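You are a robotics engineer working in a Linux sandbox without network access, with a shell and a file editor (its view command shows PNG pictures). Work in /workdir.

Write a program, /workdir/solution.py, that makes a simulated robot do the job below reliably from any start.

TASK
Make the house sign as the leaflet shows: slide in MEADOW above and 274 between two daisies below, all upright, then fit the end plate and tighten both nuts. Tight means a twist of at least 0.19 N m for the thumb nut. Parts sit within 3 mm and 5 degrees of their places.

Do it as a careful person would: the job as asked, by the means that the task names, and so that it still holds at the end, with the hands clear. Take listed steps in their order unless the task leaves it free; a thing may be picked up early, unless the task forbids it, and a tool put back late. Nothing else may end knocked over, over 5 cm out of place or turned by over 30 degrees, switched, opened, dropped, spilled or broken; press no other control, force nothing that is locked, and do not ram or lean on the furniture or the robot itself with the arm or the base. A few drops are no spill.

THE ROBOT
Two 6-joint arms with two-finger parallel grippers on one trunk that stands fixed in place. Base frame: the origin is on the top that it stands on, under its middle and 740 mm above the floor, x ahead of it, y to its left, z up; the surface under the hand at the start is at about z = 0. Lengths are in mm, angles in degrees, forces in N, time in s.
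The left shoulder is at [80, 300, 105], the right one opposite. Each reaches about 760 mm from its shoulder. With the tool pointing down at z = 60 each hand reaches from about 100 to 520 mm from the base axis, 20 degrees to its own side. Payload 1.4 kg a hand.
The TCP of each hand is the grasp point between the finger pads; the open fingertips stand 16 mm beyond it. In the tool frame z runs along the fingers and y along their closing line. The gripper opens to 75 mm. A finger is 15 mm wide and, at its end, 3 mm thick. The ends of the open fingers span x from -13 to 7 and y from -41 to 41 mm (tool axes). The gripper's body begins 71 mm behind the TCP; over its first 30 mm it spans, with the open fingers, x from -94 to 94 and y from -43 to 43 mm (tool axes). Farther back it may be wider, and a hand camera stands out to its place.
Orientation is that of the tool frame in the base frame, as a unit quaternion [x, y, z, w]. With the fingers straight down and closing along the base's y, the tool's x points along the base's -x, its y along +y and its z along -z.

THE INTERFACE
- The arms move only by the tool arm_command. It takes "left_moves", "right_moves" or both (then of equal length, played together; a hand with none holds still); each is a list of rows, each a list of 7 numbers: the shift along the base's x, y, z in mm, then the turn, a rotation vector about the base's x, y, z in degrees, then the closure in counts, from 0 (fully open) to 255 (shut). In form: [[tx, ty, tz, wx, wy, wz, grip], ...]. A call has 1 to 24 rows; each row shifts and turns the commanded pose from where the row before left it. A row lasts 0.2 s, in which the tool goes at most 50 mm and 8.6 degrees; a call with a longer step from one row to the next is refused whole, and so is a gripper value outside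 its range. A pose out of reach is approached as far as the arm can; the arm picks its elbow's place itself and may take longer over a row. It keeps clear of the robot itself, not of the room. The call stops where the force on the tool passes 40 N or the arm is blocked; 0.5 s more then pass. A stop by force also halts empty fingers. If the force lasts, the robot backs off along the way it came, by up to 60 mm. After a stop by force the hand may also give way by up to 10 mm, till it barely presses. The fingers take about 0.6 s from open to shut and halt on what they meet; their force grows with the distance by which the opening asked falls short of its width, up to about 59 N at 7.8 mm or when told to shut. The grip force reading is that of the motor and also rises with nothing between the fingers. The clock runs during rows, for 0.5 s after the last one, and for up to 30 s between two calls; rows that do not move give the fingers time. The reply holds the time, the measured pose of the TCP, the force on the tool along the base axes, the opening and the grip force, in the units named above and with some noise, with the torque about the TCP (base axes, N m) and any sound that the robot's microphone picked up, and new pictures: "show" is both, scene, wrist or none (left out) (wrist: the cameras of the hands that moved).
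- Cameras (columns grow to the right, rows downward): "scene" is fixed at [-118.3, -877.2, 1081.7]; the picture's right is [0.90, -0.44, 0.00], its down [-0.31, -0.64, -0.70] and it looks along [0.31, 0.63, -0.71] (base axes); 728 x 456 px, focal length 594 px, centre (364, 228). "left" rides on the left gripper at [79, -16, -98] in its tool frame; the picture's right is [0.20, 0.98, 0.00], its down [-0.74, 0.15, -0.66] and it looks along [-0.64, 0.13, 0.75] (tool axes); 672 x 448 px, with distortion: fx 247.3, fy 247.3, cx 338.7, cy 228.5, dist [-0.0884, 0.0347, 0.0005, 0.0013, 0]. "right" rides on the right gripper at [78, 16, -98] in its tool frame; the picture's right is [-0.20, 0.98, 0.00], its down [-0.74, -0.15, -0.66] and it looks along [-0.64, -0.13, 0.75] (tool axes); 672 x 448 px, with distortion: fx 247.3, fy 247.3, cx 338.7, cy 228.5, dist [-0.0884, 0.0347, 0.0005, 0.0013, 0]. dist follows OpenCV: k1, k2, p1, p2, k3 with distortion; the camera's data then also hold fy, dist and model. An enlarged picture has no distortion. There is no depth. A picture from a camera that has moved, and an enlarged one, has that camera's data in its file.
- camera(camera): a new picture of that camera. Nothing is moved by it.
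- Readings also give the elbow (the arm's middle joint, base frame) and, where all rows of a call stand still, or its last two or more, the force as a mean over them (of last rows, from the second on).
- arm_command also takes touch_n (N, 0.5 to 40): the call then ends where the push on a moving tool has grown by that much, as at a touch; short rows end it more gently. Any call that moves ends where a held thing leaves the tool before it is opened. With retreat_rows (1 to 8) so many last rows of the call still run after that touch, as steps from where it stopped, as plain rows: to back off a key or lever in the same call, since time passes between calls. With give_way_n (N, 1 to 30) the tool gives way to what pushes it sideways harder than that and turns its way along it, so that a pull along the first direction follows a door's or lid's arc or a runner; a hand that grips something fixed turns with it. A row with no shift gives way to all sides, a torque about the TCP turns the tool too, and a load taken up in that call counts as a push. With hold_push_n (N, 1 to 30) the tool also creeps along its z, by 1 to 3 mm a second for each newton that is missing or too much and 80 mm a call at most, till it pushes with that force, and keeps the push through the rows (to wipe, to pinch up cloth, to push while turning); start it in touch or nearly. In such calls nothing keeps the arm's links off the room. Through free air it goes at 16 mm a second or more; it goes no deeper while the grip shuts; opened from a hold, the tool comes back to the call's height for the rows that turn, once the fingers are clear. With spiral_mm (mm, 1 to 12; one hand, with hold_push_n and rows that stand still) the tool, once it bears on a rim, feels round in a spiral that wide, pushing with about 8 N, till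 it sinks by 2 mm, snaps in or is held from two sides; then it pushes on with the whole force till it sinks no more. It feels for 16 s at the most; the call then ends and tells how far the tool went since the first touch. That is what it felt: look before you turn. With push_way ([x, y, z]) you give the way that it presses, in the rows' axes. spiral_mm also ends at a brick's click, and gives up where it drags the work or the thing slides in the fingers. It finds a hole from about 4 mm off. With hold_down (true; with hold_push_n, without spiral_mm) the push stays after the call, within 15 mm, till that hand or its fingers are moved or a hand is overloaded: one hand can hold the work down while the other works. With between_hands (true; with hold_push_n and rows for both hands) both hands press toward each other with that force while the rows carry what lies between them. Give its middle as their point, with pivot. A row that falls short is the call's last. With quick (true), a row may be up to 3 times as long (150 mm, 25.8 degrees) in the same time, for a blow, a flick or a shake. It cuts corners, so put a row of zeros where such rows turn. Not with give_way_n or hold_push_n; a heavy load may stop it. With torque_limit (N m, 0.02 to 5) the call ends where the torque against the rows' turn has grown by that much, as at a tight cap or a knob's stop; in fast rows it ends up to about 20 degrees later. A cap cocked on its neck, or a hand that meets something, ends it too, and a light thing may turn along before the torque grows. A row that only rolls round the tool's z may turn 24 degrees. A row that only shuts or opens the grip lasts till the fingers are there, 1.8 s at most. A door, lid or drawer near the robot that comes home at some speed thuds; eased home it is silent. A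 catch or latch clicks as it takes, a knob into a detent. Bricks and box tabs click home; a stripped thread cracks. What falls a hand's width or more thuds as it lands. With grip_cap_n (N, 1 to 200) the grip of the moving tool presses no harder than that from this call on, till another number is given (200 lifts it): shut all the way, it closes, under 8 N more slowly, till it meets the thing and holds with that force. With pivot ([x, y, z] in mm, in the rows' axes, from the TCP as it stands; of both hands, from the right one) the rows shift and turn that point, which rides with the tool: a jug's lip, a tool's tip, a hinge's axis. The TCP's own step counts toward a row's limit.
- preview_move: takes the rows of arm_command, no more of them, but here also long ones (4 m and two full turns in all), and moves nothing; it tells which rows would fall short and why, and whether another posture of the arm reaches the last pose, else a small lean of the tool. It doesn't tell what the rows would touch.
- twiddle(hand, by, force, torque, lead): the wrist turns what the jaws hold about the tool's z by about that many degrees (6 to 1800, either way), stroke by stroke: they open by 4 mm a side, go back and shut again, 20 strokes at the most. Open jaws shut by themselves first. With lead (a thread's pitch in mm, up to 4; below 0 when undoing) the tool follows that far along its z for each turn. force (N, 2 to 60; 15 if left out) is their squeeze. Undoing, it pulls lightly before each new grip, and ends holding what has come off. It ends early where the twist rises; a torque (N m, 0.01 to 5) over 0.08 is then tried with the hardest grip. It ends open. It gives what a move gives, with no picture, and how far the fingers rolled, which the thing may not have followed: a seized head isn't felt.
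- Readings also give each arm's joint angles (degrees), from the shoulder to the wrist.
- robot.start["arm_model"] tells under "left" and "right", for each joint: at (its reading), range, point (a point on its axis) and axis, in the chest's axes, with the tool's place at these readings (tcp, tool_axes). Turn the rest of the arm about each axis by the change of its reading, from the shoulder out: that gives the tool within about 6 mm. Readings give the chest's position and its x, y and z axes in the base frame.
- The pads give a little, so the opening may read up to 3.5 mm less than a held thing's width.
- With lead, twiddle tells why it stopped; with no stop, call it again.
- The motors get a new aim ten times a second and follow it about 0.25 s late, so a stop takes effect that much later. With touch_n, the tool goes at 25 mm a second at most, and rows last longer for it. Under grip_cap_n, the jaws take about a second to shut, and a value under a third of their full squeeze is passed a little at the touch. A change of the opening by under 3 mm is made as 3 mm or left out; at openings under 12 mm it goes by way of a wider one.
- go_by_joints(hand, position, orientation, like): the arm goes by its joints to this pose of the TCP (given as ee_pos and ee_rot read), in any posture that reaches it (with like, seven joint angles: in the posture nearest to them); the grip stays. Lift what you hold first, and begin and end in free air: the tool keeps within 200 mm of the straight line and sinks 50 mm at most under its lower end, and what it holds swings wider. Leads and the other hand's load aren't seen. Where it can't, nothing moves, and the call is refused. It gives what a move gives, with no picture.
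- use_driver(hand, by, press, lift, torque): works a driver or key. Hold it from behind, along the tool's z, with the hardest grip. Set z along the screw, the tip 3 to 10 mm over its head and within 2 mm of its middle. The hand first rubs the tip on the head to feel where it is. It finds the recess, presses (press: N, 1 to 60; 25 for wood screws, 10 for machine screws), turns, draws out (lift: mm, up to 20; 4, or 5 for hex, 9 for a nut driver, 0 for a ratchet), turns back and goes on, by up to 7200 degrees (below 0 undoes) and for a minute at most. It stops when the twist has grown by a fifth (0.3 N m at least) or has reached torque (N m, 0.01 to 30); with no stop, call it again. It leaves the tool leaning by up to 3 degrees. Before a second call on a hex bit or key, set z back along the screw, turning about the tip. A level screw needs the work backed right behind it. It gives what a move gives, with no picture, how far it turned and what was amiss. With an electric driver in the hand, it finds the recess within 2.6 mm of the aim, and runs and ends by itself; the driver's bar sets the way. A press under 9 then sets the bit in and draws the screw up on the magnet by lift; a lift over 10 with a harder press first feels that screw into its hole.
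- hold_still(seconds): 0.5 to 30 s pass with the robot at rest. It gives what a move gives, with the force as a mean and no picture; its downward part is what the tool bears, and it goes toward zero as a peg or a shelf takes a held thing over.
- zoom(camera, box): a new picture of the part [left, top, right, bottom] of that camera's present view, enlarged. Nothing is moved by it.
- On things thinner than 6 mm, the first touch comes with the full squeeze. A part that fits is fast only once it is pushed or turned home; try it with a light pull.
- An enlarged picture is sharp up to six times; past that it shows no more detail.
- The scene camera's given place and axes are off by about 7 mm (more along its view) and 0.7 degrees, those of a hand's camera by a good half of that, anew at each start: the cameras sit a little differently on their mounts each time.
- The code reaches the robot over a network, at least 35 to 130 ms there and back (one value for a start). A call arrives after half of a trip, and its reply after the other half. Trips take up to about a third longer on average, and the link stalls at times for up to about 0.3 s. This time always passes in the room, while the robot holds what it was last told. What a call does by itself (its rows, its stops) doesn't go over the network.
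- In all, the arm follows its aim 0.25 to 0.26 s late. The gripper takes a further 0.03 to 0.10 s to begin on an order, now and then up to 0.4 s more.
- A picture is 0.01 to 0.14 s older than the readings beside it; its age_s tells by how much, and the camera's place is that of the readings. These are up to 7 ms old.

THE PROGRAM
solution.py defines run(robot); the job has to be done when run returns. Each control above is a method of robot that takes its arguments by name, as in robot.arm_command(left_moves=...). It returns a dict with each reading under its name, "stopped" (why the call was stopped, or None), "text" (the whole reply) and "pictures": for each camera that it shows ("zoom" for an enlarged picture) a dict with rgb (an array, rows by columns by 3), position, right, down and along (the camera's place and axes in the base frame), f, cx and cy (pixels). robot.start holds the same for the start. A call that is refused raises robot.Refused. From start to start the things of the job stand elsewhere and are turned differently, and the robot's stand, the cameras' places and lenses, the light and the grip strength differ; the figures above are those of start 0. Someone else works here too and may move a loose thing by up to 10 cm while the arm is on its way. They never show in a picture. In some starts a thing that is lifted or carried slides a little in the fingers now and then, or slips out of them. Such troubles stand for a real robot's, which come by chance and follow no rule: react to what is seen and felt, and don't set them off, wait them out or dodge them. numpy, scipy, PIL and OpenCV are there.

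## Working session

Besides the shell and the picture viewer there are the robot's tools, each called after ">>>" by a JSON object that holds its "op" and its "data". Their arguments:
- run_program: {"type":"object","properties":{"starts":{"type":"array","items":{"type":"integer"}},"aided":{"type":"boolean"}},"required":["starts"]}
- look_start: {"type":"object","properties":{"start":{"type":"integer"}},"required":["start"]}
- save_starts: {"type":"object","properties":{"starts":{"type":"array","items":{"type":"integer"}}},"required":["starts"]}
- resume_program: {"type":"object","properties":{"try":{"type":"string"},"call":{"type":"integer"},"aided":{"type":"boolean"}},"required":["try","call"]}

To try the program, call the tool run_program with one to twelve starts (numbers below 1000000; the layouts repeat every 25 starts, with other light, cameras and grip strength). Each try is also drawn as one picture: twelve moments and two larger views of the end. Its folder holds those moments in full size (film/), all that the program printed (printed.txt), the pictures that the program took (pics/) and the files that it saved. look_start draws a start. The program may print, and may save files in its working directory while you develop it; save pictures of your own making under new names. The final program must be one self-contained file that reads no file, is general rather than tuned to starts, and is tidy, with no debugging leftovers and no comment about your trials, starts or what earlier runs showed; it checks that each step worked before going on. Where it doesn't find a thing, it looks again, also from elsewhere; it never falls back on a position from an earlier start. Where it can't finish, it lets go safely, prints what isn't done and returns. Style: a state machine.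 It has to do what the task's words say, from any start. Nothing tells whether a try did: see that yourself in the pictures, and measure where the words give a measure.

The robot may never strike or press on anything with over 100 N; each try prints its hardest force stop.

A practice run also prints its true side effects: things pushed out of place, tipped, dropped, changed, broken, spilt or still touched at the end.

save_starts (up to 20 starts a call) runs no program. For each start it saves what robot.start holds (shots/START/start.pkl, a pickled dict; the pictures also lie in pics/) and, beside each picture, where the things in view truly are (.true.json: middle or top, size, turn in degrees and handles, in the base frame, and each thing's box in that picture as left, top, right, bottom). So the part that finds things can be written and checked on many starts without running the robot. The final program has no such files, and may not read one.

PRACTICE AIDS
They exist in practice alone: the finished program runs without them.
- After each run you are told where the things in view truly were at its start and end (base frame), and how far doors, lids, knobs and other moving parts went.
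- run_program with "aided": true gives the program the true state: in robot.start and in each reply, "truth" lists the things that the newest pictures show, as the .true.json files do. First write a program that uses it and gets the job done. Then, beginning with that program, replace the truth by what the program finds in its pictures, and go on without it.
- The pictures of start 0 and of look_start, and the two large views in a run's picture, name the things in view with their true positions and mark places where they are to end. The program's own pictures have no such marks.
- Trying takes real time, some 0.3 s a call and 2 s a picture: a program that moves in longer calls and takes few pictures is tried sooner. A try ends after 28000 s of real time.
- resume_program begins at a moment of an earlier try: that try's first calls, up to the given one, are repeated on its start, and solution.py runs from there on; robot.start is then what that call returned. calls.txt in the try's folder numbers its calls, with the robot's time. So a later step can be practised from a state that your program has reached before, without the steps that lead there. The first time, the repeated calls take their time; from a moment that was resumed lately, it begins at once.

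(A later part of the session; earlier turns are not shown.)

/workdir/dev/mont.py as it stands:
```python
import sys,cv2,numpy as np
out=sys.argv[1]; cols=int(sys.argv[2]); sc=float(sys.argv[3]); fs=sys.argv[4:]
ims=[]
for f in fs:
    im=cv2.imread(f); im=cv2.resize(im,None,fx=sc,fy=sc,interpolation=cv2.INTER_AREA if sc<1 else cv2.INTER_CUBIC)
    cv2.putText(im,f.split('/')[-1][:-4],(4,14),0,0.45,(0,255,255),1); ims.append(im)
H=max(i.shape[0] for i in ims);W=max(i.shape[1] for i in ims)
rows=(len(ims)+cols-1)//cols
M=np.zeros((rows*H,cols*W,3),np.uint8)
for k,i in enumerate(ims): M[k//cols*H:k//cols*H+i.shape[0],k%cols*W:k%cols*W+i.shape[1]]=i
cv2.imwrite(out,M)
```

```bash
cd /workdir; cat src/b_arm.py; cat src/h_work.py
```

```text
# ---------------------------------------------------------------- arms

# Joints: azimuth, shoulder, elbow, wrist pitch, wrist yaw, roll.
JOINT_AXES = (2, 1, 1, 1, 0, 2)
JOINT_OFFSETS = ((20, 0, 0), (0, 0, 264), (-60, 0, 245), (0, 0, 74.1), (0, 0, 0))
TCP_OFFSET = np.array([44, 0, 166.2])
JOINT_LOW = np.array([-125, -80, 26, -86, -80, -116.0])
JOINT_HIGH = np.array([125, 112, 172, 86.5, 80, 116.0])
JOINT_MIDDLE = np.array([0, 25, 80, 70, 0, 0.0])
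LINK_MASSES = ((1, (0, 0, 132), 1.4), (2, (-55, 0, 125), 1.0), (3, (0, 0, 50), 0.45),
               (4, (0, 0, 10), 0.4), (5, (10, 0, 70), 0.8))
FRICTION = np.array([0.17, 0.35, 0.42, 0.27, 0.2, 0.2])
OPEN, TIP = 75.0, 16.0


class Arm:
    """One arm: its kinematics, what is learnt about its errors, and its moves.

    Joint vectors q are always as the motors read them. `error` holds, for each joint, a zero
    offset, a gain and a flex under gravity, and then small twists of the tool and of the foot.
    """

    ERROR_MEAN = np.r_[[0] * 6, [0] * 6, 0, 0, 0, 1.0, 0.3, 0.3, [0] * 6, 0, 0, 0, 0, -0.7, 0]
    ERROR_SPREAD = np.r_[0.6, 1.2, 1.5, 2.5, 2, 2.5, 0.4, 1.2, 1, 1.5, 1.5, 0.3, 0.01, 0.3, 0.5, 1, 1, 0.5,
                         1.2, 1.2, 1.2, 0.3, 0.3, 0.3, 12, 3, 2, 0.3, 0.5, 0.01]

    def __init__(self, robot, name):
        self.robot, self.name = robot, name
        model = robot.start["arm_model"][name]
        self.side = 1 if name == "left" else -1
        self.axis_sign = np.sign(model["axis"][0][2])
        self.base = np.round(np.add(robot.start["chest position"], [*model["point"][0][:2], 0]))
        self.error = self.ERROR_MEAN.copy()
        self.mount = nominal_mount(self.side)
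        self.drag = np.c_[np.zeros(6), FRICTION, np.zeros((6, 2))]
        self.drag_cov = np.tile(np.diag([0.35, 0.09, 0.08, 0.02]) ** 2, (6, 1, 1))
        self.closure = 0
        self.read(robot.start)
        self.command, self.in_step = self.chain(self.q)[-1], False

    # -- kinematics

    def chain(self, q):
        """Poses of the six links and of the TCP."""
        links = [shift(*self.base) @ turn(2, q[..., 0])]
        for j, offset in enumerate(JOINT_OFFSETS, 1):
            links.append(links[-1] @ shift(*offset) @ turn(JOINT_AXES[j], q[..., j]))
        return links + [links[-1] @ shift(*TCP_OFFSET)]

    def angles(self, T):
        """Joint angles of the ideal arm for TCP poses; NaN where they are out of reach."""
        wrist = T[..., :3, 3] - T[..., :3, :3] @ TCP_OFFSET - self.base
        azimuth = np.degrees(np.arctan2(wrist[..., 1], wrist[..., 0]))
        local = turn(2, -azimuth) @ T
        yaw = -np.degrees(np.arcsin(np.clip(local[..., 1, 2], -1, 1)))
        pitch = np.arctan2(local[..., 0, 2], local[..., 2, 2])
        out = length(wrist[..., :2]) - JOINT_OFFSETS[0][0] - JOINT_OFFSETS[3][2] * np.sin(pitch)
        up = wrist[..., 2] - JOINT_OFFSETS[3][2] * np.cos(pitch)
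        upper, fore = length(np.array(JOINT_OFFSETS[1:3]))
        cosine = (out ** 2 + up ** 2 - upper ** 2 - fore ** 2) / (2 * upper * fore)
        bend = np.arccos(np.where(np.abs(cosine) <= 1, cosine, np.nan))
        shoulder = np.degrees(np.arctan2(out, up) - np.arctan2(fore * np.sin(bend), upper + fore * cosine))
        elbow = np.degrees(bend + np.arctan2(-JOINT_OFFSETS[2][0], JOINT_OFFSETS[2][2]))
        pitch = np.degrees(pitch)
        roll = yaw_of(turn(0, -yaw) @ turn(1, -pitch) @ local)
        return np.stack([azimuth, shoulder, elbow, wrap(pitch - shoulder - elbow), yaw, roll], -1)

    def gravity(self, q):
        """Torque of gravity on each joint, N m."""
        links, torque = self.chain(q), np.zeros(np.shape(q))
        for link, centre, mass in LINK_MASSES:
            point = links[link][..., :3, :3] @ centre + links[link][..., :3, 3]
            for j in range(1, link + 1):
                axis, lever = links[j][..., :3, JOINT_AXES[j]], point - links[j][..., :3, 3]
                torque[..., j] += (axis[..., 1] * lever[..., 0] - axis[..., 0] * lever[..., 1]) * mass * 9.81e-3
        return torque

    def error_terms(self, q):
        return np.stack([np.ones(np.shape(q)), np.radians(q - JOINT_MIDDLE), self.gravity(q)], -2)

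    def deviation(self, q):
        return (self.error_terms(q) * self.error[:18].reshape(3, 6)).sum(-2)

    def footing(self):
        return shift(*self.base) @ twist(self.error[24:]) @ shift(*-self.base)

    def links(self, q):
        """True poses of the six links and of the TCP."""
        footing = self.footing()
        return [footing @ link for link in self.chain(q + self.deviation(q))]

    def tool(self, q=None):
        """True pose of the TCP."""
        q = self.q if q is None else q
        return self.footing() @ self.chain(q + self.deviation(q))[-1] @ twist(self.error[18:24])

    def solve(self, T):
        """Joint readings at which the TCP truly has the pose T; NaN beyond the joints' limits."""
        ideal = self.angles(inv(self.footing()) @ T @ inv(twist(self.error[18:24])))
        q = ideal - self.deviation(ideal - self.deviation(ideal))
        return np.where(((q >= JOINT_LOW) & (q <= JOINT_HIGH)).all(-1, keepdims=True), q, np.nan)

    # -- readings

    def read(self, reply):
        """Take the joint angles from a reply, refined by the finer reading of the TCP's place."""
        r, s = reply[self.name + "_joint angles"], self.axis_sign
        q = np.array([s * r[0], r[1], r[3], r[4], s * (r[5] - 90), s * r[6]])
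        places = self.chain(q + np.r_[np.zeros((1, 6)), 0.01 * np.eye(6)])[-1][:, :3, 3]
        J = (places[1:] - places[0]).T / 0.01
        self.q = q + J.T @ np.linalg.solve(J @ J.T + 3 * np.eye(3), reply[self.name + "_ee_pos"] - places[0])
        self.gap = reply[self.name + "_finger_gap"]
        self.reply = reply

    # -- joint friction: how far the command has to lead a joint

    def drag_terms(self, q, heading):
        torque = self.gravity(q)
        return np.stack([np.ones(np.shape(q)), heading, torque, heading * np.abs(torque)], -1)

    def lead(self, q, heading):
        return (self.drag_terms(q, heading) * self.drag).sum(-1)

    def learn_drag(self, before, heading):
        """Kalman update from a free move that began at `before` and ended along `heading`."""
        travel = self.q - before
        terms, lag = self.drag_terms(self.q, heading), self.angles(self.command) - self.q
        self.drag_cov[:, 0, 0] += 0.025 ** 2 + (0.0012 * length(travel)) ** 2
        self.drag_cov[:, 1, 1] += 0.008 ** 2
        for j in np.flatnonzero(np.abs(heading) == 1):
            surprise = lag[j] - terms[j] @ self.drag[j]
            if travel[j] * heading[j] > 0.04 or surprise * heading[j] > 0:
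                spread = self.drag_cov[j] @ terms[j]
                gain = spread / (terms[j] @ spread + 0.14 ** 2)
                self.drag[j] += gain * np.clip(surprise, -0.6, 0.6)
                self.drag_cov[j] -= np.outer(gain, spread)

    # -- moves

    def rows(self, aims, quick):
        """Rows that lead the commanded pose through joint aims, and the pose each one ends in."""
        rows, ends, T = [], [], self.command
        for a, b in zip([self.angles(T), *aims], aims):
            step = untwist(inv(self.chain(a)[-1]) @ self.chain(b)[-1])
            count = int(max(length(step[:3]) / 46, length(step[3:]) / 8.1) / (3 if quick else 1)) + 1
            for goal in self.chain(np.linspace(a, b, count + 1)[1:])[-1]:
                move = np.round(goal[:3, 3] - T[:3, 3], 1)
                spin = np.round(Rotation.from_matrix(goal[:3, :3] @ T[:3, :3].T).as_rotvec(degrees=True), 1)
                T = pose(Rotation.from_rotvec(spin, degrees=True).as_matrix() @ T[:3, :3], T[:3, 3] + move)
                rows.append([*move.tolist(), *spin.tolist(), self.closure])
                ends.append(T)
        return rows, ends

    def call(self, rows, **options):
        self.read(self.robot.arm_command(**{self.name + "_moves": rows}, **options))
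        why = self.reply["stopped"] or ("a move fell short" if "short" in self.reply["text"] else None)
        if why:
            self.lose_step()
            raise (Resisted if "torque grew" in why else Blocked)(f"the {self.name} arm stopped: {why}")

    def lose_step(self):
        """The commanded pose is no longer known exactly."""
        self.command, self.in_step = self.chain(self.q + self.lead(self.q, np.zeros(6)))[-1], False

    def regain_step(self):
        """In free air, set the commanded pose anew where it is; close to its body the robot may refuse that."""
        if self.in_step:
            return
        position = np.round(self.command[:3, 3], 1)
        orientation = np.round(Rotation.from_matrix(self.command[:3, :3]).as_quat(), 4)
        with contextlib.suppress(self.robot.Refused):
            self.read(self.robot.go_by_joints(hand=self.name, position=position.tolist(), orientation=orientation.tolist()))
            self.command, self.in_step = pose(Rotation.from_quat(orientation).as_matrix(), position), True

    def follow(self, path, free=True, **options):
        """Move through joint readings, leading each joint by its friction."""
        before = self.q
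        steps = np.diff([before, *path], axis=0)
        headings = np.clip(steps * len(path) / 0.15, -1, 1)
        aims = np.clip(path + self.lead(path, headings), JOINT_LOW - 1, JOINT_HIGH + 1)
        rows, ends = self.rows(aims, options.get("quick"))
        for first in range(0, len(rows), 24):
            self.call(rows[first:first + 24], **options)
            self.command = ends[first:first + 24][-1]
        if free and self.in_step:
            self.learn_drag(before, headings[-1] * (np.abs(headings[len(path) // 2:].mean(0)) == 1))

    def sweep(self, postures):
        """Joint-space path through postures, slowing toward its end."""
        path = [self.q]
        for goal in postures:
            trial = self.chain(np.linspace(path[-1], goal, 21))[-1]
            turns = Rotation.from_matrix(np.swapaxes(trial[:-1, :3, :3], 1, 2) @ trial[1:, :3, :3]).magnitude()
            pace = max(length(np.diff(trial[:, :3, 3], axis=0)).max() / 40, np.degrees(turns.max()) / 7.3)
            path += list(np.linspace(path[-1], goal, int(20 * pace) + 2)[1:])
        return np.array(path[1:-1] + [path[-1] + share * (path[-2] - path[-1]) for share in (0.4, 0.12, 0)])

    def straight(self, goal, pace=12.0):
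        """Joint readings along a straight line of the TCP, at most `pace` mm a row."""
        start = self.tool()
        way = untwist(inv(start) @ goal)
        count = max(int(max(length(way[:3]) / pace, length(way[3:]) / 5)) + 1, 3)
        path = self.solve(np.array([start @ twist(way * share) for share in np.arange(1, count + 1) / count]))
        if np.isnan(path[-1]).any():
            raise Blocked(f"a pose is beyond the {self.name} arm's reach")
        return path[~np.isnan(path[:, 0])]

    def miss(self, goal):
        """How far the TCP is from a pose: shift along the base's axes and angle."""
        T = self.tool()
        return T[:3, 3] - goal[:3, 3], length(untwist(inv(goal) @ T)[3:])

    def settle(self, goal, within=0.7, tries=5):
        """Go straight to a pose in free air, correcting until the readings agree."""
        for _ in range(tries):
            offset, angle = self.miss(goal)
            if length(offset) < within and angle < 0.5 * within:
                break
            self.follow(self.straight(goal))

    def want_gap(self, gap):
        """The fingers go to this opening with the next rows."""
        self.closure = int(round(np.clip(255 * (1 - gap / OPEN), 0, 255)))

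    def set_gap(self, gap, **options):
        self.want_gap(gap)
        self.call([[0, 0, 0, 0, 0, 0, self.closure]], **options)


def nominal_mount(side):
    """Pose of a hand camera (x right, y down, z along the view) in its tool frame."""
    return shift(78.7, -16.4 * side, -97.8) @ turn(2, 90 - 11.7 * side) @ turn(0, -41.03)


def upright(yaw, lean=0.0):
    """Tool pointing down, its camera toward -x at yaw 0, the fingers leaning away from the camera."""
    return turn(2, yaw) @ turn(1, 180 - np.asarray(lean))


# ---------------------------------------------------------------- moves and measurements that the states share

LOOKOUT = np.array([0, 5, 78, 86, 0, 0.0])
HAND_BOXES = ([0, 0, 360, 240], [312, 0, 672, 240])
LOOSE, HELD, LAID = range(3)


def lookout(arm, azimuth, roll=0):
    """A high posture; its azimuth and roll count away from the other arm."""
    return LOOKOUT + arm.side * np.array([azimuth, 0, 0, 0, 0, roll])


class Worker:
    """The robot at one step of the job, whose thing lies LOOSE, is HELD, or has been LAID in the frame.

    `seen` is the frame's pose as the working arm last saw it, and `rest` the laid thing's pose in the frame."""

    def __init__(self, robot):
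        self.robot, self.world = robot, World(robot)
        self.planner = Planner(self.world)
        self.steps, self.done, self.stage = leaflet_steps(), [], LOOSE
        self.grip = self.aim = self.seen = self.rest = None
        self.misses = 0

    @property
    def step(self):
        return self.steps[0]

    @property
    def arm(self):
        return self.grip.arm

    def load(self, arm, margin=0):
        """Corners of what an arm holds, in its tool frame."""
        holds = self.stage == HELD and arm is self.arm
        return apply(inv(self.grip.hold), SHAPES[self.grip.label].hull(margin)) if holds else NO_LOAD

    def lose(self, T):
        """The step's thing has to be sought, first around a pose."""
        self.stage, self.world.last_seen[self.step.label] = LOOSE, T

    def under_lips(self, T):
        """How far the front corners of the step's thing at a pose reach under the lips; far below 0 where they can't."""
        local = inv(self.world.frame.pose) @ T
        hull = apply(local, SHAPES[self.step.label].hull())
        front = hull[hull[:, 0].argsort()[:4]]
        in_line = apart(local, shift(0, self.step.laid[1, 3])) < 160 and abs(local[1, 3] - self.step.laid[1, 3]) < 8
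        return CHANNEL_END - front[:, 0] - 1000 * (self.step.label not in WIDTHS or not in_line or front[:, 2].max() > LIP_TOP + 2)

    # -- moving

    def go(self, arm, posture, gap=None):
        """Through the air to a posture; fingers that are to narrow do so first, those that are to open last."""
        arm.regain_step()
        gap = arm.gap if gap is None else gap
        if np.abs(posture - arm.q).max() > 1.5:
            if gap < arm.gap - 3:
                arm.want_gap(gap)
            arm.follow(self.planner.way(arm, posture, min(gap, arm.gap), self.load(arm)))
            arm.regain_step()
        if abs(gap - arm.gap) > 4 and not len(self.load(arm)):
            arm.set_gap(gap)

    def travel(self, arm, tool, gap=None):
        """Park the other arm and take this one to a pose in free air."""
        self.aim = None
        for other in self.world.arms:
            if other is not arm:
                self.go(other, self.planner.parks[other])
        self.aim, posture = (arm, tool), arm.solve(tool)
        if np.isnan(posture).any():
            raise Blocked(f"a pose is beyond the {arm.name} arm's reach")
        self.go(arm, posture, gap)

    def rise(self, arm):
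        """Straight up, until the fingertips and their load are clear of all the parts."""
        tool = arm.tool()
        lift = TRAVEL - apply(tool, np.vstack([hand_points(arm.gap), self.load(arm)]))[:, 2].min()
        path = arm.solve(shift(z=np.linspace(0, lift, 6)[1:]) @ tool)
        if lift > 3 and not np.isnan(path).all():
            arm.follow(path[~np.isnan(path[:, 0])], free=False)

    def lower(self, tool, pace):
        """Straight down to a pose, unless something is in the way; the height that is left."""
        arm = self.arm
        for height in np.arange(0, max(arm.miss(tool)[0][2] - 4, 1), 18)[::-1]:
            arm.follow(arm.straight(shift(z=height) @ tool, pace), free=False)
            if arm.miss(tool)[0][2] > height + 5:
                break
        note("lowered", *arm.miss(tool), arm.reply[arm.name + "_wrist_force"])
        return arm.miss(tool)[0][2]

    def pinch(self):
        self.arm.set_gap(0)
        note("gap", self.arm.gap, self.grip.width)
        if not self.grip.holds():
            raise Setback(f"the fingers missed {self.step}")

    def take_hold(self, tool):
        """Lower the open fingers to a pose around the thing, and shut them."""
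        self.arm.settle(shift(z=16) @ tool, within=1.6)
        if self.lower(tool, pace=6) > 2.5 and self.lower(shift(z=-1.5) @ tool, pace=3) > 6.5:
            raise Blocked("the fingers met something on the way down")
        self.pinch()
        self.stage = HELD

    def release(self, stage, by=9):
        self.arm.set_gap(self.grip.width + by)
        self.stage = stage
        self.rise(self.arm)

    def thread_on(self, place):
        """Lower the held thing from a pose on the studs' tips until it has slid onto them, feeling round if it catches."""
        arm, tool = self.arm, place @ self.grip.hold
        arm.settle(shift(z=3) @ tool, within=0.6)
        note("over", *arm.miss(shift(z=3) @ tool))
        for radius in (0, 2, 3.5):
            if radius:
                angles = np.radians(np.linspace(0, 720, 23))
                reach, sway = radius * np.sin(angles / 4) ** 0.3, 8 if self.grip.label == "nut" else 1.2
                path = arm.solve(place @ shift(reach * np.cos(angles), reach * np.sin(angles), -4)
                                 @ turn(2, sway * np.sin(1.5 * angles)) @ self.grip.hold)
                arm.follow(np.vstack([arm.q, path[~np.isnan(path[:, 0])]]), free=False)
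            if self.lower(shift(z=-8) @ tool, pace=2) < 5:
                return
        raise Setback(f"{self.step} does not go onto the studs")

    # -- looking

    def clear_air(self, arm, posture):
        return not self.world.room or self.planner.hazard(arm, posture, OPEN) < 3.5

    def scan(self, arm, bearings):
        """Whole and enlarged views from lookouts at some azimuths and rolls, as far as the air is clear."""
        wide, close = [], []
        for posture in (lookout(arm, *bearing) for bearing in bearings):
            if not self.clear_air(arm, posture):
                break
            self.go(arm, posture, OPEN)
            views = [self.world.look(arm, part).without([apply(arm.tool(), self.load(arm, 5))]) for part in (None, *HAND_BOXES)]
            wide, close = wide + views[:1], close + views[1:]
        self.go(arm, self.planner.parks[arm])
        return wide, close

    def close_up(self, T, margin):
        """An enlarged view of the step's thing at a pose, or at several."""
        return self.world.close_up(self.arm, apply(T, SHAPES[self.step.label].hull(margin)).reshape(-1, 3))

    def measure_hold(self):
        """Find how the thing now sits in the fingers; the view of it and of what lies below, or None."""
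        grip, arm = self.grip, self.arm
        view = self.close_up(arm.tool() @ inv(grip.hold), 30 if grip.label == "nut" else 15)
        fit = fit_held(view, grip.label, grip.hold, arm.mount)
        note("hold", view, [fit], fit and untwist(grip.hold @ arm.mount @ fit.in_camera))
        if fit:
            grip.hold = inv(arm.mount @ fit.in_camera)
            grip.fits_frame &= -0.5 < grip.tips() < grip.level + 4.5 and abs(tilt_of(grip.hold) - 180 + abs(grip.lean)) < 12
            return view

    def measure_frame(self, T):
        """Look at the frame's open end, leaving out the step's thing at the pose T and the nuts that are on."""
        world, frame = self.world, self.world.frame
        view = world.close_up(self.arm, apply(frame.pose, corners(box(40, 170, -90, 90, 0, 45))))
        others = [frame.pose @ step.final for step in self.done if step.label == "nut"]
        view = view.without([apply(place, SHAPES[self.step.label].hull(3)) for place in [T, *others]])
        fit = fit_slab(view, frame.label, inv(view.camera) @ frame.pose, STEADY, thorough=True)
        note("frame", view, [fit], fit and untwist(inv(frame.pose @ shift(131)) @ fit.pose @ shift(131)))
        if not fit or not frame.matches(fit.pose, 8):
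            world.miss(frame)
        if not fit:
            raise Blocked("the frame is not seen where it was")
        self.seen = fit.pose
        world.record(fit, 8)
        world.calibrate(1)

    def line_up(self):
        """Measure the held thing and the frame below it from one pose; the view of the thing."""
        view = self.measure_hold()
        self.grip.tries += 1
        if not view or not self.grip.fits_frame:
            self.grip.fits_frame = False
            raise (Setback if view else Blocked)(f"{self.step} does not sit well in the hand")
        self.measure_frame(self.arm.tool() @ inv(self.grip.hold))
        return view

    def inspect(self, spread, *work):
        """Measure how the thing lies in the frame, with a hand that can also get to the poses `work`."""
        label = self.step.label
        self.grip = self.planner.handler(label, levelled(self.rest), *work)
        self.travel(self.arm, hover(self.world.frame.pose @ levelled(self.rest)) @ self.grip.hold, self.grip.gap)
        self.measure_frame(self.world.frame.pose @ self.rest)
        view = self.close_up(self.seen @ np.array([self.rest, self.step.laid]), 15)
        if spread is IN_CHANNEL:
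            view = view.without(apply(self.seen, corners(box(-106, 106, a - 1, b + 1, LIP_TOP - 3.5, LIP_TOP))) for a, b in LIPS)
            fit = fit_in_channel(view, label, self.seen @ self.rest)
        else:
            spreads = (spread, LYING_FLAT) if spread is ON_STUDS else (spread,)
            fits = filter(None, (fit_known(view, label, self.seen @ self.rest, each) for each in spreads))
            fit = max(fits, key=lambda fit: fit.share, default=None)
        note("inspect", view, [fit], fit and untwist(inv(self.seen) @ fit.pose), self.arm.name, self.grip.lean)
        if not fit:
            self.misses += 1
            if self.misses % 2 == 0:
                self.lose(self.seen @ self.rest)
            raise Blocked(f"{self.step} is not seen in the frame")
        self.rest, self.misses = inv(self.seen) @ fit.pose, 0
```

```bash
cd /workdir; python /tmp/s2.py 2>&1 | tail -90; cat /tmp/s2.py
```

```text
035_start29 | left 0 0.89 40.28 19.60 -106.25 [-7.1  5.6] 50.50 | [-45.8 -38.8  -0. ] [1.9 1.1 1.4] 0.90 [2.0, 2.8, 2.8] | [7.3 5.  2. ] 2.74 [2.5, 2.6, 1.0] | v083 1.00/142 at [ 0.8 -8.7  1.9  0.   0.  -0.1]
035_start35 | left 0 2.10 48.36 28.44 -90.04 [-7.2  5.3] 48.18 | [-168.8  -62.6   -0. ] [-0.9  1.8  2.3] 0.70 [0.1, -1.0, 0.6] | [7.4 7.1 2.1] 2.31 [1.8, 1.6, 0.9] | v062 0.99/141 at [-0.2 -4.5 -0.3  0.   0.   0. ]
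035_start45 | left 0 1.33 24.59 39.12 -41.18 [ 5.1 -1.8] 24.48 | [-76.3 -24.2  -0. ] [3.7 2.7 4.5] 1.63 [2.0, 1.5, 1.3] | [9.7 3.2 3.5] 2.98 [4.4, 1.0, 1.4] | v016 1.00/130 at [-1.8  3.6  0.5  0.   0.  -1.2]
035_start45 | right 0 1.30 29.95 31.75 -105.62 [-1.9 -8.8] 39.31 | [-86.6 -49.9  -0. ] [ 6.6  3.8 11.6] 2.91 [0.6, 1.2, 3.6] | [15.1  8.8 11.9] 4.94 [4.2, 2.2, 1.2] | v072 None 1.00/142 at [ 8.7 16.4 -0.7  0.   0.  -0.4]
035_start62 | left 0 1.55 -19.57 39.37 99.27 [ 0.9 -5.4] 34.90 | [-56.5  20.1  -0. ] [ 3.7 -0.5  3.8] 1.39 [-2.5, 1.2, 0.4] | [ 8.8 -2.2  4.4] 2.55 [3.9, -1.4, 0.0] | v038 None 1.00/130 at [-2.1  9.1  0.6  0.   0.  -0. ]
038_start62 | right 75.00 10.29 7.82 46.29 -107.87 [ 12.6 -12.8] 17.62 | [-71.1 186.9  -0. ] [2.4 0.7 3.4] 1.27 [-0.7, -0.6, 0.5] | [ 0.3  2.2 -5.2] 0.61 [-1.0, -0.6, 0.1] | v002 None SETBACK the 7 tile is not seen whe
038_start62 | right 75.00 12.02 10.12 47.88 -102.44 [  9.1 -15.1] 21.36 | [-70.7 165.5  -0. ] [3.6 1.3 3.8] 2.03 [0.2, -0.6, 0.1] | [ 5.8 -9.7 -6. ] 1.97 [1.5, -1.8, -0.4] | v004 None SETBACK the 7 tile is not seen whe
038_start62 | right 75.00 15.21 -13.07 58.04 43.77 [ -0.4 -18.2] 4.42 | [-78.6 205.5  -0. ] [4.8 1.6 5.2] 2.45 [3.6, 0.0, 0.7] | [ 10.9 -13.6   1.4] 3.75 [-2.9, -2.1, 2.7] | v007 None 1.00/142 v008 0.97/138
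038_start62 | right 0 1.21 18.16 28.83 -107.66 [5.8 6.9] 41.55 | [-79.   61.4  -0. ] [7.  4.2 2.3] 2.88 [2.6, 1.1, 3.7] | [12.  -0.2  2.5] 3.52 [2.1, 0.6, 2.8] | v009 1.00/142 at [-10.9  -2.8  -0.2   0.    0.  
038_start62 | left 0 2.15 -32.59 55.83 89.35 [-6.4 -7.8] 22.00 | [-180.4   86.4   -0. ] [ 2.6 -0.3  2.7] 1.10 [-1.6, 1.7, 0.3] | [ 8.7 -1.8  8.8] 4.38 [6.4, -3.9, -1.7] | v040 None SETBACK the daisy tile is not seen
038_start62 | left 0 2.06 -10.25 55.61 -89.86 [-3.2 -8.4] 22.46 | [-133.7   41.5   -0. ] [ 3.3 -0.9  1.3] 1.50 [1.2, -0.8, 1.0] | [ 5.8 -2.1  2.6] 2.87 [2.1, 0.6, -0.4] | v042 None 1.00/142 at [ 7.9 15.1 -0.3  0.   0.  -5.2]
038_start62 | left 0 0.80 -22.11 16.77 109.31 [-4.2 -8. ] 52.24 | [-92.6  37.6  -0. ] [ 3.5 -2.4  3.9] 1.80 [-5.8, 2.3, 1.2] | [13.  -4.3  2.7] 4.38 [2.1, -0.5, 2.4] | v043 1.00/142 at [-1.2  8.2 -0.3  0.   0.   0.8]
039_start62 | right 75.00 12.70 1.63 46.78 -115.87 [ 12.1 -15.5] 8.86 | [-73.7 185.9  -0. ] [3.9 3.1 4.5] 2.19 [2.2, 0.6, 1.0] | [ 2.9 -2.7 -4.8] 1.50 [-3.7, -2.9, 0.6] | v002 None SETBACK the 7 tile is not seen whe
039_start62 | right 75.00 6.58 11.67 50.55 -98.66 [  6.2 -17.7] 22.34 | [-30.4  95.3  -0. ] [3.4 1.3 1.7] 1.64 [-4.7, 0.4, 1.6] | [ 8.1 -5.6  1.3] 3.10 [2.8, -0.6, 1.9] | v005 1.00/142
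039_start62 | right 0 1.59 -16.93 40.77 76.43 [8.8 2.2] 37.43 | [-98.5  17.2  -0. ] [3.9 1.3 0.4] 2.00 [-0.2, -0.2, 1.6] | [13.6  0.6  0.3] 3.47 [4.4, 1.1, 0.6] | v007 1.00/142 at [-5.5 -7.6  0.3  0.   0.  -0.9]
039_start62 | right 0 0.34 -86.04 10.00 -120.00 [7.9 4.3] 56.47 | [ 2.1 39.9 -0. ] [1.  2.4 0.5] 0.30 [-0.4, 0.9, 17.1] | [ -5.7 -29.7  -0.1] 7.84 [2.3, -4.2, 12.1] | v019 1.00/142 at [-7.8 -7.2  1.6  0.   0.   0.3]
039_start62 | left 0 2.12 -9.97 55.66 -90.18 [-4.1 -8.7] 22.14 | [-127.9   56.9   -0. ] [ 3.3 -0.7  1.6] 1.67 [-1.4, 0.3, 0.2] | [ 7.7 -4.4  3. ] 3.28 [2.6, -0.6, -0.9] | v029 None 1.00/142 v030 1.00/142
039_start62 | left 0 1.04 -21.84 23.86 -108.87 [-7.7 -4.8] 46.19 | [-74.3  29.8  -0. ] [ 7.1 -3.7  1.2] 2.61 [-3.2, 1.2, 1.6] | [12.4 -5.   2.9] 4.13 [2.1, -1.5, 1.4] | v031 1.00/142 at [11.3  0.7  0.4  0.   0.  -0.5]
041_start54 | left 0 0.90 43.62 19.85 -103.32 [-7.5  5.1] 50.95 | [-96.3 -71.6  -0. ] [5.7 4.9 1.6] 2.38 [-3.1, -3.5, 2.6] | [13.6 10.6  2.9] 4.59 [4.1, 2.9, 2.7] | v082 None 1.00/142 at [  7.6 -13.5   0.9   0.    0.  
041_start60 | left 0 1.20 32.03 30.24 85.56 [-5.4  7.3] 46.60 | [-58.9 -11.5  -0. ] [5.3 5.5 2. ] 2.46 [2.8, 1.6, 4.3] | [11.6  7.5  1.9] 3.67 [3.3, 1.7, 1.7] | v133 1.00/142 at [ 6.  -8.5  1.3  0.   0.  -0.5]
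041_start70 | left 0 1.42 8.73 38.40 -97.95 [ 4.4 -3.4] 36.42 | [-100.   -3.   -0.] [4.7 2.5 2.6] 2.55 [-1.1, 0.0, 0.5] | [10.   4.8  1.5] 3.37 [3.9, 1.5, 1.1] | v117 1.00/130 at [-5.1  6.6  0.3  0.   0.  -0.6]
041_start70 | right 0 1.35 31.07 34.00 -98.47 [-1.8 -8.8] 40.30 | [-34.3 -20.6  -0. ] [5.2 4.4 9.4] 2.79 [-3.3, -1.2, 0.4] | [14.4  8.9 10.1] 4.95 [3.0, 2.7, 1.6] | v178 1.00/142 at [ 0.  10.7 -1.7  0.   0.  -0.1]
041_start87 | left 0 1.57 -20.67 39.84 99.06 [ 0.8 -5.4] 34.54 | [-58.3  14.2  -0. ] [ 5.7 -2.9  3.1] 2.20 [-5.2, 1.0, 0.9] | [12.6 -3.9  3.8] 3.77 [3.4, -0.7, 1.1] | v036 None 1.00/130 at [-7.9 13.2  1.   0.   0.   0. ]
041_start87 | right 75.00 10.33 1.39 46.20 -112.81 [ 12.2 -12. ] 12.71 | [-65.6 167.6  -0. ] [ 4.6 -0.1  3.4] 2.51 [0.1, 0.8, 0.9] | [ 3.1 -8.9 -6.5] 2.64 [-4.7, -3.3, 1.6] | v069 None SETBACK the 7 tile is not seen whe
041_start87 | right 75.00 6.54 13.90 48.35 -96.05 [  8.8 -15.2] 27.63 | [-99.5 196.2  -0. ] [ 1.   1.8 -3.2] 0.73 [1.2, 0.9, 0.0] | [ -2.3  -0.  -15. ] 0.21 [-0.6, -0.9, 0.6] | v072 None SETBACK the 7 tile is not seen whe
041_start87 | right 75.00 5.61 -18.78 54.41 53.24 [ 8.5 -5.3] 21.86 | [-107.4  192.    -0. ] [3.3 2.1 1.3] 1.91 [-1.7, -0.7, 1.5] | [ 9.7 -3.1 -1. ] 3.61 [1.4, -0.9, 2.8] | v074 1.00/142 at [-5.8 -6.5 -2.2  0.   0.  -1.5]
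041_start87 | left 0 2.06 -10.62 55.48 -90.24 [-3.3 -8.4] 22.36 | [-127.3   58.3   -0. ] [ 4.4 -0.9  0.4] 1.86 [-4.0, 0.8, 1.1] | [ 4.8 -2.8 -4.5] 2.27 [3.5, -2.3, -0.4] | v094 None SETBACK the daisy tile is not seen
041_start87 | left 0 1.63 -28.20 41.72 100.08 [-6.9 -5.8] 31.82 | [-116.3   29.4   -0. ] [ 4.8 -4.9  1.2] 2.37 [0.0, -0.8, 1.5] | [10.8 -4.5  3. ] 3.37 [2.1, -1.6, 0.8] | v097 None 1.00/142 at [ 5.6 12.8  0.2  0.   0.  -1.1]
042_start85 | left 0 1.17 37.59 27.64 -113.31 [-6.1  6.7] 39.38 | [-86.1 -50.9  -0. ] [8.1 7.9 4.8] 3.21 [2.3, 2.6, 4.2] | [12.5 11.7  5. ] 4.74 [2.8, 2.5, 3.3] | v062 None 0.99/140 at [  7.6 -12.8   1.2   0.    0.  
044_start126 | right 0 0.47 87.60 10.00 89.20 [-1.8 -5.2] 59.84 | [ -2.5 -59.9  -0. ] [-0.2 -1.7  3.7] 0.63 [0.8, -2.6, 5.4] | [ 1.2 20.8  3.9] 5.16 [0.4, 3.4, 2.8] | v039 1.00/130 at [-2.1  6.3 -0.   0.   0.  -0. ]
044_start134 | left 0 0.49 129.68 13.96 119.95 [-4.   3.8] 53.07 | [ 25.5 -30.8  -0. ] [ 2.6 -2.5  1.9] 0.47 [2.1, -0.4, 15.1] | [-19.7  17.7   1.5] 7.11 [-1.2, 3.4, 6.5] | v011 1.00/130 at [ 0.7 -1.1  0.1  0.   0.  -0.1]
046_start136 | left 0 0.55 -172.11 15.72 120.00 [ 5.5 -0.3] 51.49 | [59.4  8.2 -0. ] [3.  0.9 2. ] 0.35 [2.2, 1.9, 13.8] | [-21.2  -7.9   2. ] 5.66 [-3.5, -0.8, 6.7] | v009 1.00/130 at [-2.5 -0.8 -0.2  0.   0.   0.1]
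046_start136 | left 0 0.60 143.79 17.04 120.00 [-4.6  3. ] 50.28 | [ 32.3 -23.6  -0. ] [ 2.6 -1.5  2.1] 0.50 [2.1, -0.7, 14.5] | [-21.5  11.7   1.9] 6.38 [-2.8, 2.0, 5.1] | v024 0.99/129 at [ 1.  -2.1 -0.8  0.   0.  -1.3]
046_start136 | left 0 0.53 130.41 15.21 119.78 [-3.8  3.9] 51.98 | [ 25.9 -30.5  -0. ] [ 2.8 -1.7  1.5] 0.31 [2.4, -1.7, 15.1] | [-18.1  15.3   1.7] 6.01 [-1.9, 3.7, 6.2] | v025 1.00/130 at [ 2.2 -3.9 -0.6  0.   0.   0.4]
046_start136 | right 0 1.04 21.42 24.30 -110.61 [3.2 8.4] 45.34 | [-74.5 -29.2  -0. ] [6.2 4.4 3.6] 2.48 [1.7, 1.8, 2.0] | [13.4  6.   2.5] 3.74 [3.6, 1.2, 1.5] | v071 0.99/141 at [-6.1 -6.  -0.2  0.   0.  -1.1]
046_start139 | left 0 0.48 130.06 13.65 119.93 [-3.6  4.2] 53.35 | [ 25.7 -30.6  -0. ] [ 2.3 -2.   2.3] 0.24 [2.3, -3.0, 15.2] | [-21.3  17.9   2. ] 7.26 [-1.1, 3.7, 6.4] | v041 1.00/130 at [ 0.3 -3.2 -0.6  0.   0.  -0. ]
047_start142 | left 0 0.64 136.65 18.43 119.93 [ 3.3 -4.4] 48.99 | [ 29.1 -27.5  -0. ] [ 2.9 -2.2  3.5] 0.27 [1.9, -2.4, 14.5] | [-17.9  14.6   2.4] 6.27 [-2.1, 2.9, 5.0] | v009 1.00/130 at [-7.1  4.2  1.   0.   0.   0.5]
047_start144 | left 0 0.64 165.60 18.14 120.00 [-8.5  2.9] 49.24 | [ 58.1 -14.9  -0. ] [ 3.3 -0.2  2.4] 0.32 [3.8, 0.4, 13.5] | [-12.   -0.2  -4.3] 3.13 [-1.4, 1.5, 3.7] | v053 None 0.99/121 v054 0.99/140
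047_start144 | left 0 0.49 -155.00 13.69 -120.00 [-8.4 -3.2] 53.31 | [36.3 16.9 -0. ] [3.2 1.3 1.7] 0.55 [2.8, 0.4, 13.6] | [-24.1  -8.    1.3] 6.51 [-2.3, -1.2, 5.8] | v055 1.00/142 at [ 2.3  2.2 -1.3  0.   0.  -0.5]
048_start145 | left 0 1.40 7.52 38.51 -97.12 [ 4.5 -3.4] 36.68 | [-77.4 -20.1  -0. ] [3.2 3.2 3. ] 1.82 [0.8, 0.8, 1.0] | [11.   5.3  1.9] 3.68 [2.8, 2.1, 0.5] | v016 1.00/130 at [-6.7  7.7  0.7  0.   0.  -2. ]
048_start145 | right 0 1.34 34.86 33.72 -94.85 [-1.2 -8.9] 42.00 | [-88.4 -46.7  -0. ] [8.  3.9 7.7] 3.20 [-0.3, -0.7, 1.8] | [17.1  8.   9.1] 5.53 [4.2, 0.9, 1.8] | v072 None 1.00/142 at [ 6.  16.3 -0.8  0.   0.  -2.1]
048_start154 | left 0 0.91 38.25 20.01 -108.48 [-6.9  5.8] 49.68 | [-102.6  -62.3   -0. ] [1.4 2.9 2.4] 1.38 [0.0, 0.0, 0.8] | [14.1 10.8  2.4] 4.65 [1.9, 2.6, 2.5] | v092 0.99/141 at [  1.6 -10.1  -0.3   0.    0.  
048_start160 | left 0 2.22 58.59 28.49 -90.69 [-7.9  4.4] 47.91 | [-210.8  -62.8   -0. ] [4.3 7.  0.5] 2.61 [-1.9, -0.4, 2.2] | [10.7 10.4  0.8] 4.01 [2.6, 2.6, 1.9] | v064 0.98/139 at [ 7.  -9.1 -0.5  0.   0.  -3. ]
048_start162 | left 0 1.60 -21.49 41.07 95.72 [ 0.7 -5.5] 34.92 | [-135.5   35.    -0. ] [ 6.7 -2.7  3.5] 2.46 [0.9, -0.8, 1.1] | [14.3 -3.4  3.5] 4.22 [2.4, -0.2, 1.1] | v036 None 1.00/130 at [-6.1 11.6 -0.6  0.   0.   0.1]
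048_start162 | right 75.00 11.88 2.67 47.47 -112.20 [ 13. -17.] 11.43 | [-69.4 166.1  -0. ] [4.8 0.3 3.7] 2.33 [-5.4, 0.1, 0.4] | [ 4.7 -5.6 -4.9] 1.92 [-2.6, -1.6, 1.3] | v069 None SETBACK the 7 tile is not seen whe
048_start162 | right 75.00 14.06 -2.06 47.41 -117.55 [  8.7 -14.5] 6.27 | [-92.8 199.5  -0. ] [ 6.2  1.  16.7] 4.58 [-4.8, -1.0, 1.1] | [ 3.6 -3.8 -3.4] 2.19 [-3.2, -2.7, 0.8] | v071 None SETBACK the 7 tile is not seen whe
048_start162 | right 75.00 12.74 5.08 53.18 -102.05 [-10.2 -18.8] 14.80 | [-37.2 114.1  -0. ] [4.3 1.  1.3] 1.71 [-3.5, 0.7, 1.0] | [ 8.  -4.2  0.5] 2.86 [2.2, -0.2, 0.8] | v074 None 1.00/142
048_start162 | right 0 1.79 5.65 36.72 -114.42 [12.3 -0.3] 25.44 | [-96.6  71.1  -0. ] [5.4 1.9 3.6] 2.27 [-1.5, -1.2, 0.8] | [ 9.6 -2.3 -2.8] 2.85 [1.1, -0.4, 1.5] | v076 None SETBACK the 7 tile is not seen whe
048_start162 | right 0 1.94 22.08 40.69 -96.89 [7.  0.5] 34.73 | [-103.6  194.1   -0. ] [3.8 4.  2.1] 2.25 [-3.7, 0.4, -0.2] | [ 5.7 -0.7 -5.7] 1.59 [-1.9, -1.2, 0.9] | v079 None SETBACK the 7 tile is not seen whe
049_start162 | right 75.00 11.88 2.67 47.47 -112.20 [ 13. -17.] 11.43 | [-69.4 166.1  -0. ] [10.4  1.4  2.3] 4.06 [-0.9, -0.3, 1.9] | [11.8 -5.   1.1] 4.81 [-1.3, -1.6, 1.6] | v002 1.00/142 at [-2.2 -3.1  0.1  0.   0.  -1. ]
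import glob,re
for f in sorted(glob.glob('runs/0[34]*/log.txt')):
    if int(f[5:8])<35: continue
    L=open(f).read().split('\n')
    for i,l in enumerate(L):
        if l.startswith('pressed'):
            lean=l.split()[-1]
            t=[x for x in L[max(0,i-14):i] if x.startswith('touch') and lean in x]
            nxt=[x for x in L[i+1:i+14] if x.startswith(('at ','SETBACK','measure'))][:2]
            print(f[5:-8],'|',(t[-1][6:] if t else ''),'|',l[8:-6],'|',L[i+1][8:],'|',' '.join(x[:34] for x in nxt).replace('measure ',''))
```

```bash
cd /workdir; sed -n 440,515p runs/050_start112/log.txt | cut -c1-220
```

```text
touch right 0 2.07 -25.58 45.26 71.83 [ 4.8 -0.3] 33.26
touch right 75.00 3.65 8.86 51.25 48.99 [5.4 7.2] 23.30
-- approach 7 #470 699s
measure v080 1.00/142
at [12.   5.8  0.3  0.   0.   0.6]
-- drag 7 #473 706s
pressed [-92.5  76.5  -0. ] [10.9  4.5  0. ] 4.21 [0.0, 1.3, 1.9] 45.26
dragged [14.6 -1.6 -8.2] 4.79 [4.2, 0.1, 1.4]
-- choose 7 #478 711s
grip right 42.00 41 7.72 [ 615.6 -116.1    0. ]
-- approach 7 #478 712s
measure v081 None
SETBACK the 7 tile is not seen where it was
-- recover 7 #481 716s
-- choose 7 #482 717s
-- search 7 #482 717s
-- choose 7 #482 717s
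grip left 55.00 -30 inf [ 704.4 -186.5    0. ]
touch left 0 inf -174.12 23.49 -110.17 [-12.6  12.2] 46.20
touch left 75.00 inf -174.12 23.49 -110.17 [-12.6  12.2] 46.20
touch right 0 1.38 7.84 33.65 -112.92 [5.6 6.9] 31.10
touch right 75.00 3.49 17.69 41.20 -103.79 [4.3 7.9] 28.71
-- approach 7 #482 721s
measure v082 0.99/141
at [ 5.4 -2.5 -0.7  0.   0.   0.2]
-- drag 7 #484 725s
pressed [-102.8  194.5   -0. ] [12.2  3.1  2.5] 4.58 [-1.4, -0.1, 3.0] 33.65
dragged [15.9 -3.9  1.3] 5.45 [-2.4, -3.9, 2.5]
-- choose 7 #492 733s
grip right 42.00 41 10.10 [603.1   6.6   0. ]
-- approach 7 #492 734s
measure v083 None 1.00/142
at [-12.7 -10.9  -0.3   0.    0.   -1.6]
-- grasp 7 #495 737s
lowered [-0.  -1.3  0.3] 0.32 [-0.8, 0.8, -0.3]
gap 40.60 42.00
-- carry 7 #500 740s
to False [250.  50.   0.] 120.00
-- put_down 7 #501 746s
hold v084 1.00/77 [ 0.   1.6  0.4  1.2  0.2 -0.1]
lowered [ 4.   6.4 32.6] 1.73 [-1.4, -0.4, 4.4]
SETBACK the place on the table is taken
-- recover 7 #504 749s
-- choose 7 #506 751s
-- carry 7 #506 751s
to False [200. -75.   0.] 90.00
-- put_down 7 #507 753s
hold v085 0.86/68 [-0.1 -1.7 -0.1  0.6  0.5 -0.1]
lowered [0.6 1.8 3.5] 0.31 [-0.1, -1.7, 2.8]
-- choose 7 #514 759s
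grip left 42.00 15 0.69 [200.5 -73.2   0. ]
-- approach 7 #514 760s
measure v086 1.00/142
at [-6.3  1.2  0.5  0.   0.   0.8]
-- grasp 7 #518 764s
lowered [0.5 0.1 0.3] 0.18 [-0.9, 0.5, 2.3]
gap 40.60 42.00
-- carry 7 #522 768s
to True [130.9 -33.2  14.4] 0.00
-- lay_tile 7 #523 771s
hold v087 0.96/88 [-0.2 -0.4 -0.6 -0.4  0.5 -0.1]
frame v088 None None
SETBACK the frame is not seen where it was
-- recover 7 #525 772s
-- choose 7 #527 774s
-- overview 7 #527 774s
overview [288.3 167.1   0. ]
-- choose 7 #568 836s
-- carry 7 #568 836s
to True [130.9 -33.2  14.4] 0.00
-- lay_tile 7 #569 849s
hold v089 1.00/93 [-0.4  1.4  1.   0.7  0.   0.1]
frame v090 0.99/276 [ 0.1  0.9 -0.1  0.2 -0.2  0.2]
lowered [0.  1.  1.7] 0.15 [0.3, -0.5, 0.7]
swayed [ 0.2 -1.2 -0.4] [-1.4, 0.5, 0.0]
-- check_tile 7 #577 857s
```

```bash
cd /workdir; ls runs/050_start112 runs/050_start112/film; grep -n "^frame\|^marks\|^overview" runs/050_start112/log.txt | cut -c1-140 | head -40; head -c 1500 runs/050_start112/printed.txt; sed -n 385,440p runs/050_start112/log.txt | cut -c1-200
```

```text
runs/050_start112:
calls.txt
dbg
film
film.png
log.txt
pics
printed.txt
solution.py
state_1040.pkl
state_45.pkl
state_757.pkl
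state_797.pkl
state_936.pkl
tap.pkl
tap.txt

runs/050_start112/film:
00_0s.png
01_76s.png
02_119s.png
03_190s.png
04_263s.png
05_416s.png
06_576s.png
07_839s.png
08_981s.png
09_1212s.png
10_1417s.png
11_1700s.png
2:marks frame:18 M:7 daisy:6 D:8 W:5 2:6 4:4 E:4 A:2 5:1 O:2 daisy:3 7:1 plate:15 nut:12 nut:9 [10.0, 10.0]
16:frame v003 0.97/405 [3.6 1.5 1.9 0.2 0.1 0.2]
20:frame v004 0.97/329 [2.2 0.9 1.1 0.2 0.2 0.1]
30:frame v006 0.94/295 [-0.   0.2  0.6 -0.  -0.  -0. ]
58:frame v012 1.00/412 [1.7 0.4 0.8 0.1 0.  0.1]
62:frame v013 0.99/330 [ 2.2 -0.2  0.7  0.   0.1  0.1]
72:frame v015 0.95/296 [-0.2  0.3  0.2 -0.  -0.  -0. ]
101:frame v021 0.98/409 [ 1.8  0.1  0.4  0.1 -0.   0.1]
105:frame v022 0.99/329 [ 0.4 -0.1  0.7  0.   0.1 -0.1]
115:frame v024 0.95/292 [-0.6  0.3 -0.   0.  -0.1 -0.2]
143:frame v030 0.98/405 [1.6 0.3 0.3 0.1 0.  0.1]
147:frame v031 0.98/323 [ 0.8  0.   0.3  0.1  0.1 -0.1]
157:frame v033 0.96/301 [-0.7  0.3 -0.   0.  -0.1 -0.1]
213:frame v042 0.96/295 [ 1.6 -0.1  0.5  0.1  0.   0.1]
217:frame v043 0.99/329 [ 1.4 -0.6  0.6 -0.1  0.1  0.1]
227:frame v045 0.98/305 [-0.9  0.1  0.   0.  -0.  -0.1]
255:frame v051 0.98/407 [1.3 0.6 0.  0.1 0.  0.1]
259:frame v052 0.97/318 [ 0.1  0.3  0.3  0.1  0.1 -0.1]
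269:frame v054 0.95/303 [-0.9  0.2 -0.2  0.1 -0.  -0.1]
284:frame v058 0.97/288 [ 1.8 -0.5 -0.1 -0.2  0.2 -0.1]
288:frame v059 0.98/315 [ 1.1 -0.4 -0.3  0.2 -0.1  0.1]
299:frame v061 0.93/306 [-0.9 -0.7 -0.3  0.1 -0.1 -0.1]
314:frame v065 0.99/290 [ 1.7 -0.1 -0.2 -0.1  0.3 -0.2]
318:frame v066 0.99/317 [ 0.4 -0.8  0.4  0.  -0.   0.1]
329:frame v068 0.94/310 [-0.5 -0.9 -0.1  0.1 -0.2 -0. ]
501:frame v088 None None
506:overview [288.3 167.1   0. ]
512:frame v090 0.99/276 [ 0.1  0.9 -0.1  0.2 -0.2  0.2]
516:frame v091 0.97/312 [ 0.   0.2 -0.3  0.1 -0.1  0.2]
527:frame v093 0.92/285 [ 0.3 -0.2  0.1 -0.1 -0.2  0.2]
556:frame v099 0.99/275 [ 1.5  1.3  0.8  0.2 -0.2  0.3]
560:frame v100 0.97/304 [-0.2  0.2 -0.5  0.1 -0.1  0.1]
571:frame v102 0.94/305 [-0.  -0.5  0.1 -0.2 -0.2  0.2]
724:frame v122 0.99/295 [ 1.7  0.5  0.5 -0.1 -0.1  0.3]
728:frame v123 0.97/305 [ 0.4  0.1  0.3  0.  -0.2  0.1]
739:frame v125 0.93/275 [-0.4 -0.4  0.3  0.  -0.1  0.1]
767:frame v131 1.00/219 [-0.  -0.   0.7 -0.  -0.2  0. ]
772:frame v132 0.99/221 [ 0.8  0.9  0.6  0.1 -0.2  0.1]
800:frame v138 0.98/259 [ 0.4  0.6  0.4 -0.  -0.1  0.2]
805:frame v140 0.99/260 [ 0.   0.1  0.2  0.1 -0.1 -0.2]
The sign is assembled and both nuts are tight.
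grip left 55.00 -30 inf [ 726.2 -291.7    0. ]
touch left 0 inf 176.07 23.49 -110.17 [-12.6  12.2] 46.20
touch left 75.00 inf 176.07 23.49 -110.17 [-12.6  12.2] 46.20
touch right 0 inf 176.07 23.49 -110.17 [-12.6  12.2] 46.20
touch right 75.00 16.03 5.39 47.19 -112.30 [  3.4 -17.5] 11.75
-- approach 7 #444 649s
measure v075 1.00/142
at [-6.7 -9.6 -0.4  0.   0.  -1.9]
-- drag 7 #447 652s
SETBACK a pose is beyond the right arm's reach
-- recover 7 #447 652s
-- choose 7 #447 652s
grip left 55.00 -30 inf [ 738.1 -291.3    0. ]
touch left 0 inf 174.13 23.49 -110.17 [-12.6  12.2] 46.20
touch left 75.00 inf 174.13 23.49 -110.17 [-12.6  12.2] 46.20
touch right 0 inf 174.13 23.49 -110.17 [-12.6  12.2] 46.20
touch right 75.00 12.94 6.77 50.05 -104.16 [  7.7 -15.8] 16.50
-- approach 7 #447 655s
measure v076 1.00/135
at [-0.4 -1.5 -1.6  0.   0.  -0. ]
-- drag 7 #449 657s
pressed [-40.6 112.9  -0. ] [7.3 1.  4.9] 3.99 [-2.8, -0.4, 2.8] 50.05
dragged [12.7 -5.3  4.2] 5.52 [3.2, 0.2, 2.4]
-- choose 7 #455 663s
grip left 55.00 -30 inf [ 704.4 -184.1    0. ]
touch left 0 inf 174.09 23.49 -110.17 [-12.6  12.2] 46.20
touch left 75.00 inf 174.09 23.49 -110.17 [-12.6  12.2] 46.20
touch right 0 1.58 -22.53 40.83 67.51 [7.6 4.9] 37.39
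touch right 75.00 3.55 13.68 48.86 43.09 [3.3 8.4] 22.25
-- approach 7 #455 667s
measure v077 1.00/142
-- choose 7 #458 673s
grip left 55.00 -30 inf [ 716.7 -188.3    0. ]
touch left 0 inf -174.75 23.49 -110.17 [-12.6  12.2] 46.20
touch left 75.00 inf -174.75 23.49 -110.17 [-12.6  12.2] 46.20
touch right 0 1.68 -23.61 43.07 73.08 [8.4 3. ] 35.31
touch right 75.00 3.65 6.48 51.22 48.84 [5.7 6.9] 23.20
-- approach 7 #458 678s
measure v078 0.99/141
at [-1.9  1.4 -1.6  0.   0.  -0. ]
-- drag 7 #460 681s
pressed [-119.9    5.5   -0. ] [11.8  2.9  2.2] 4.22 [0.1, -0.1, 1.0] 43.07
dragged [16.6  2.7 -6.5] 5.10 [3.9, 1.2, 1.7]
-- choose 7 #465 686s
grip right 55.00 -30 6.73 [ 602.  -185.4    0. ]
-- approach 7 #465 687s
measure v079 None
SETBACK the 7 tile is not seen where it was
-- recover 7 #469 693s
-- choose 7 #470 694s
-- search 7 #470 694s
-- choose 7 #470 694s
grip left 55.00 -30 inf [ 717.1 -190.6    0. ]
touch left 0 inf -174.75 23.49 -110.17 [-12.6  12.2] 46.20
touch left 75.00 inf -174.75 23.49 -110.17 [-12.6  12.2] 46.20
touch right 0 2.07 -25.58 45.26 71.83 [ 4.8 -0.3] 33.26
```

```bash
cd /workdir/dev; python mont.py /tmp/m1.png 2 1.0 ../runs/050_start112/film/00_0s.png ../runs/050_start112/film/06_576s.png ../runs/050_start112/film/07_839s.png ../runs/050_start112/film/11_1700s.png; ls ../runs/050_start112/dbg | head -100 | tr '\n' ' '
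```

```text
v001_measure.jpg v002_hold.jpg v003_frame.jpg v004_frame.jpg v005_inspect.jpg v006_frame.jpg v007_inspect.jpg v008_measure.jpg v009_hold.jpg v010_measure.jpg v011_hold.jpg v012_frame.jpg v013_frame.jpg v014_inspect.jpg v015_frame.jpg v016_inspect.jpg v017_measure.jpg v018_hold.jpg v019_measure.jpg v020_hold.jpg v021_frame.jpg v022_frame.jpg v023_inspect.jpg v024_frame.jpg v025_inspect.jpg v026_measure.jpg v027_hold.jpg v028_measure.jpg v029_hold.jpg v030_frame.jpg v031_frame.jpg v032_inspect.jpg v033_frame.jpg v034_inspect.jpg v035_measure.jpg v036_measure.jpg v037_measure.jpg v038_measure.jpg v039_hold.jpg v040_measure.jpg v041_hold.jpg v042_frame.jpg v043_frame.jpg v044_inspect.jpg v045_frame.jpg v046_inspect.jpg v047_measure.jpg v048_hold.jpg v049_measure.jpg v050_hold.jpg v051_frame.jpg v052_frame.jpg v053_inspect.jpg v054_frame.jpg v055_inspect.jpg v056_measure.jpg v057_hold.jpg v058_frame.jpg v059_frame.jpg v060_inspect.jpg v061_frame.jpg v062_inspect.jpg v063_measure.jpg v064_hold.jpg v065_frame.jpg v066_frame.jpg v067_inspect.jpg v068_frame.jpg v069_inspect.jpg v070_measure.jpg v071_measure.jpg v072_measure.jpg v073_measure.jpg v074_measure.jpg v075_measure.jpg v076_measure.jpg v077_measure.jpg v078_measure.jpg v079_measure.jpg v080_measure.jpg v081_measure.jpg v082_measure.jpg v083_measure.jpg v084_hold.jpg v085_hold.jpg v086_measure.jpg v087_hold.jpg v088_frame.jpg v089_hold.jpg v090_frame.jpg v091_frame.jpg v092_inspect.jpg v093_frame.jpg v094_inspect.jpg v095_measure.jpg v096_hold.jpg v097_measure.jpg v098_hold.jpg v099_frame.jpg v100_frame.jpg 
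```

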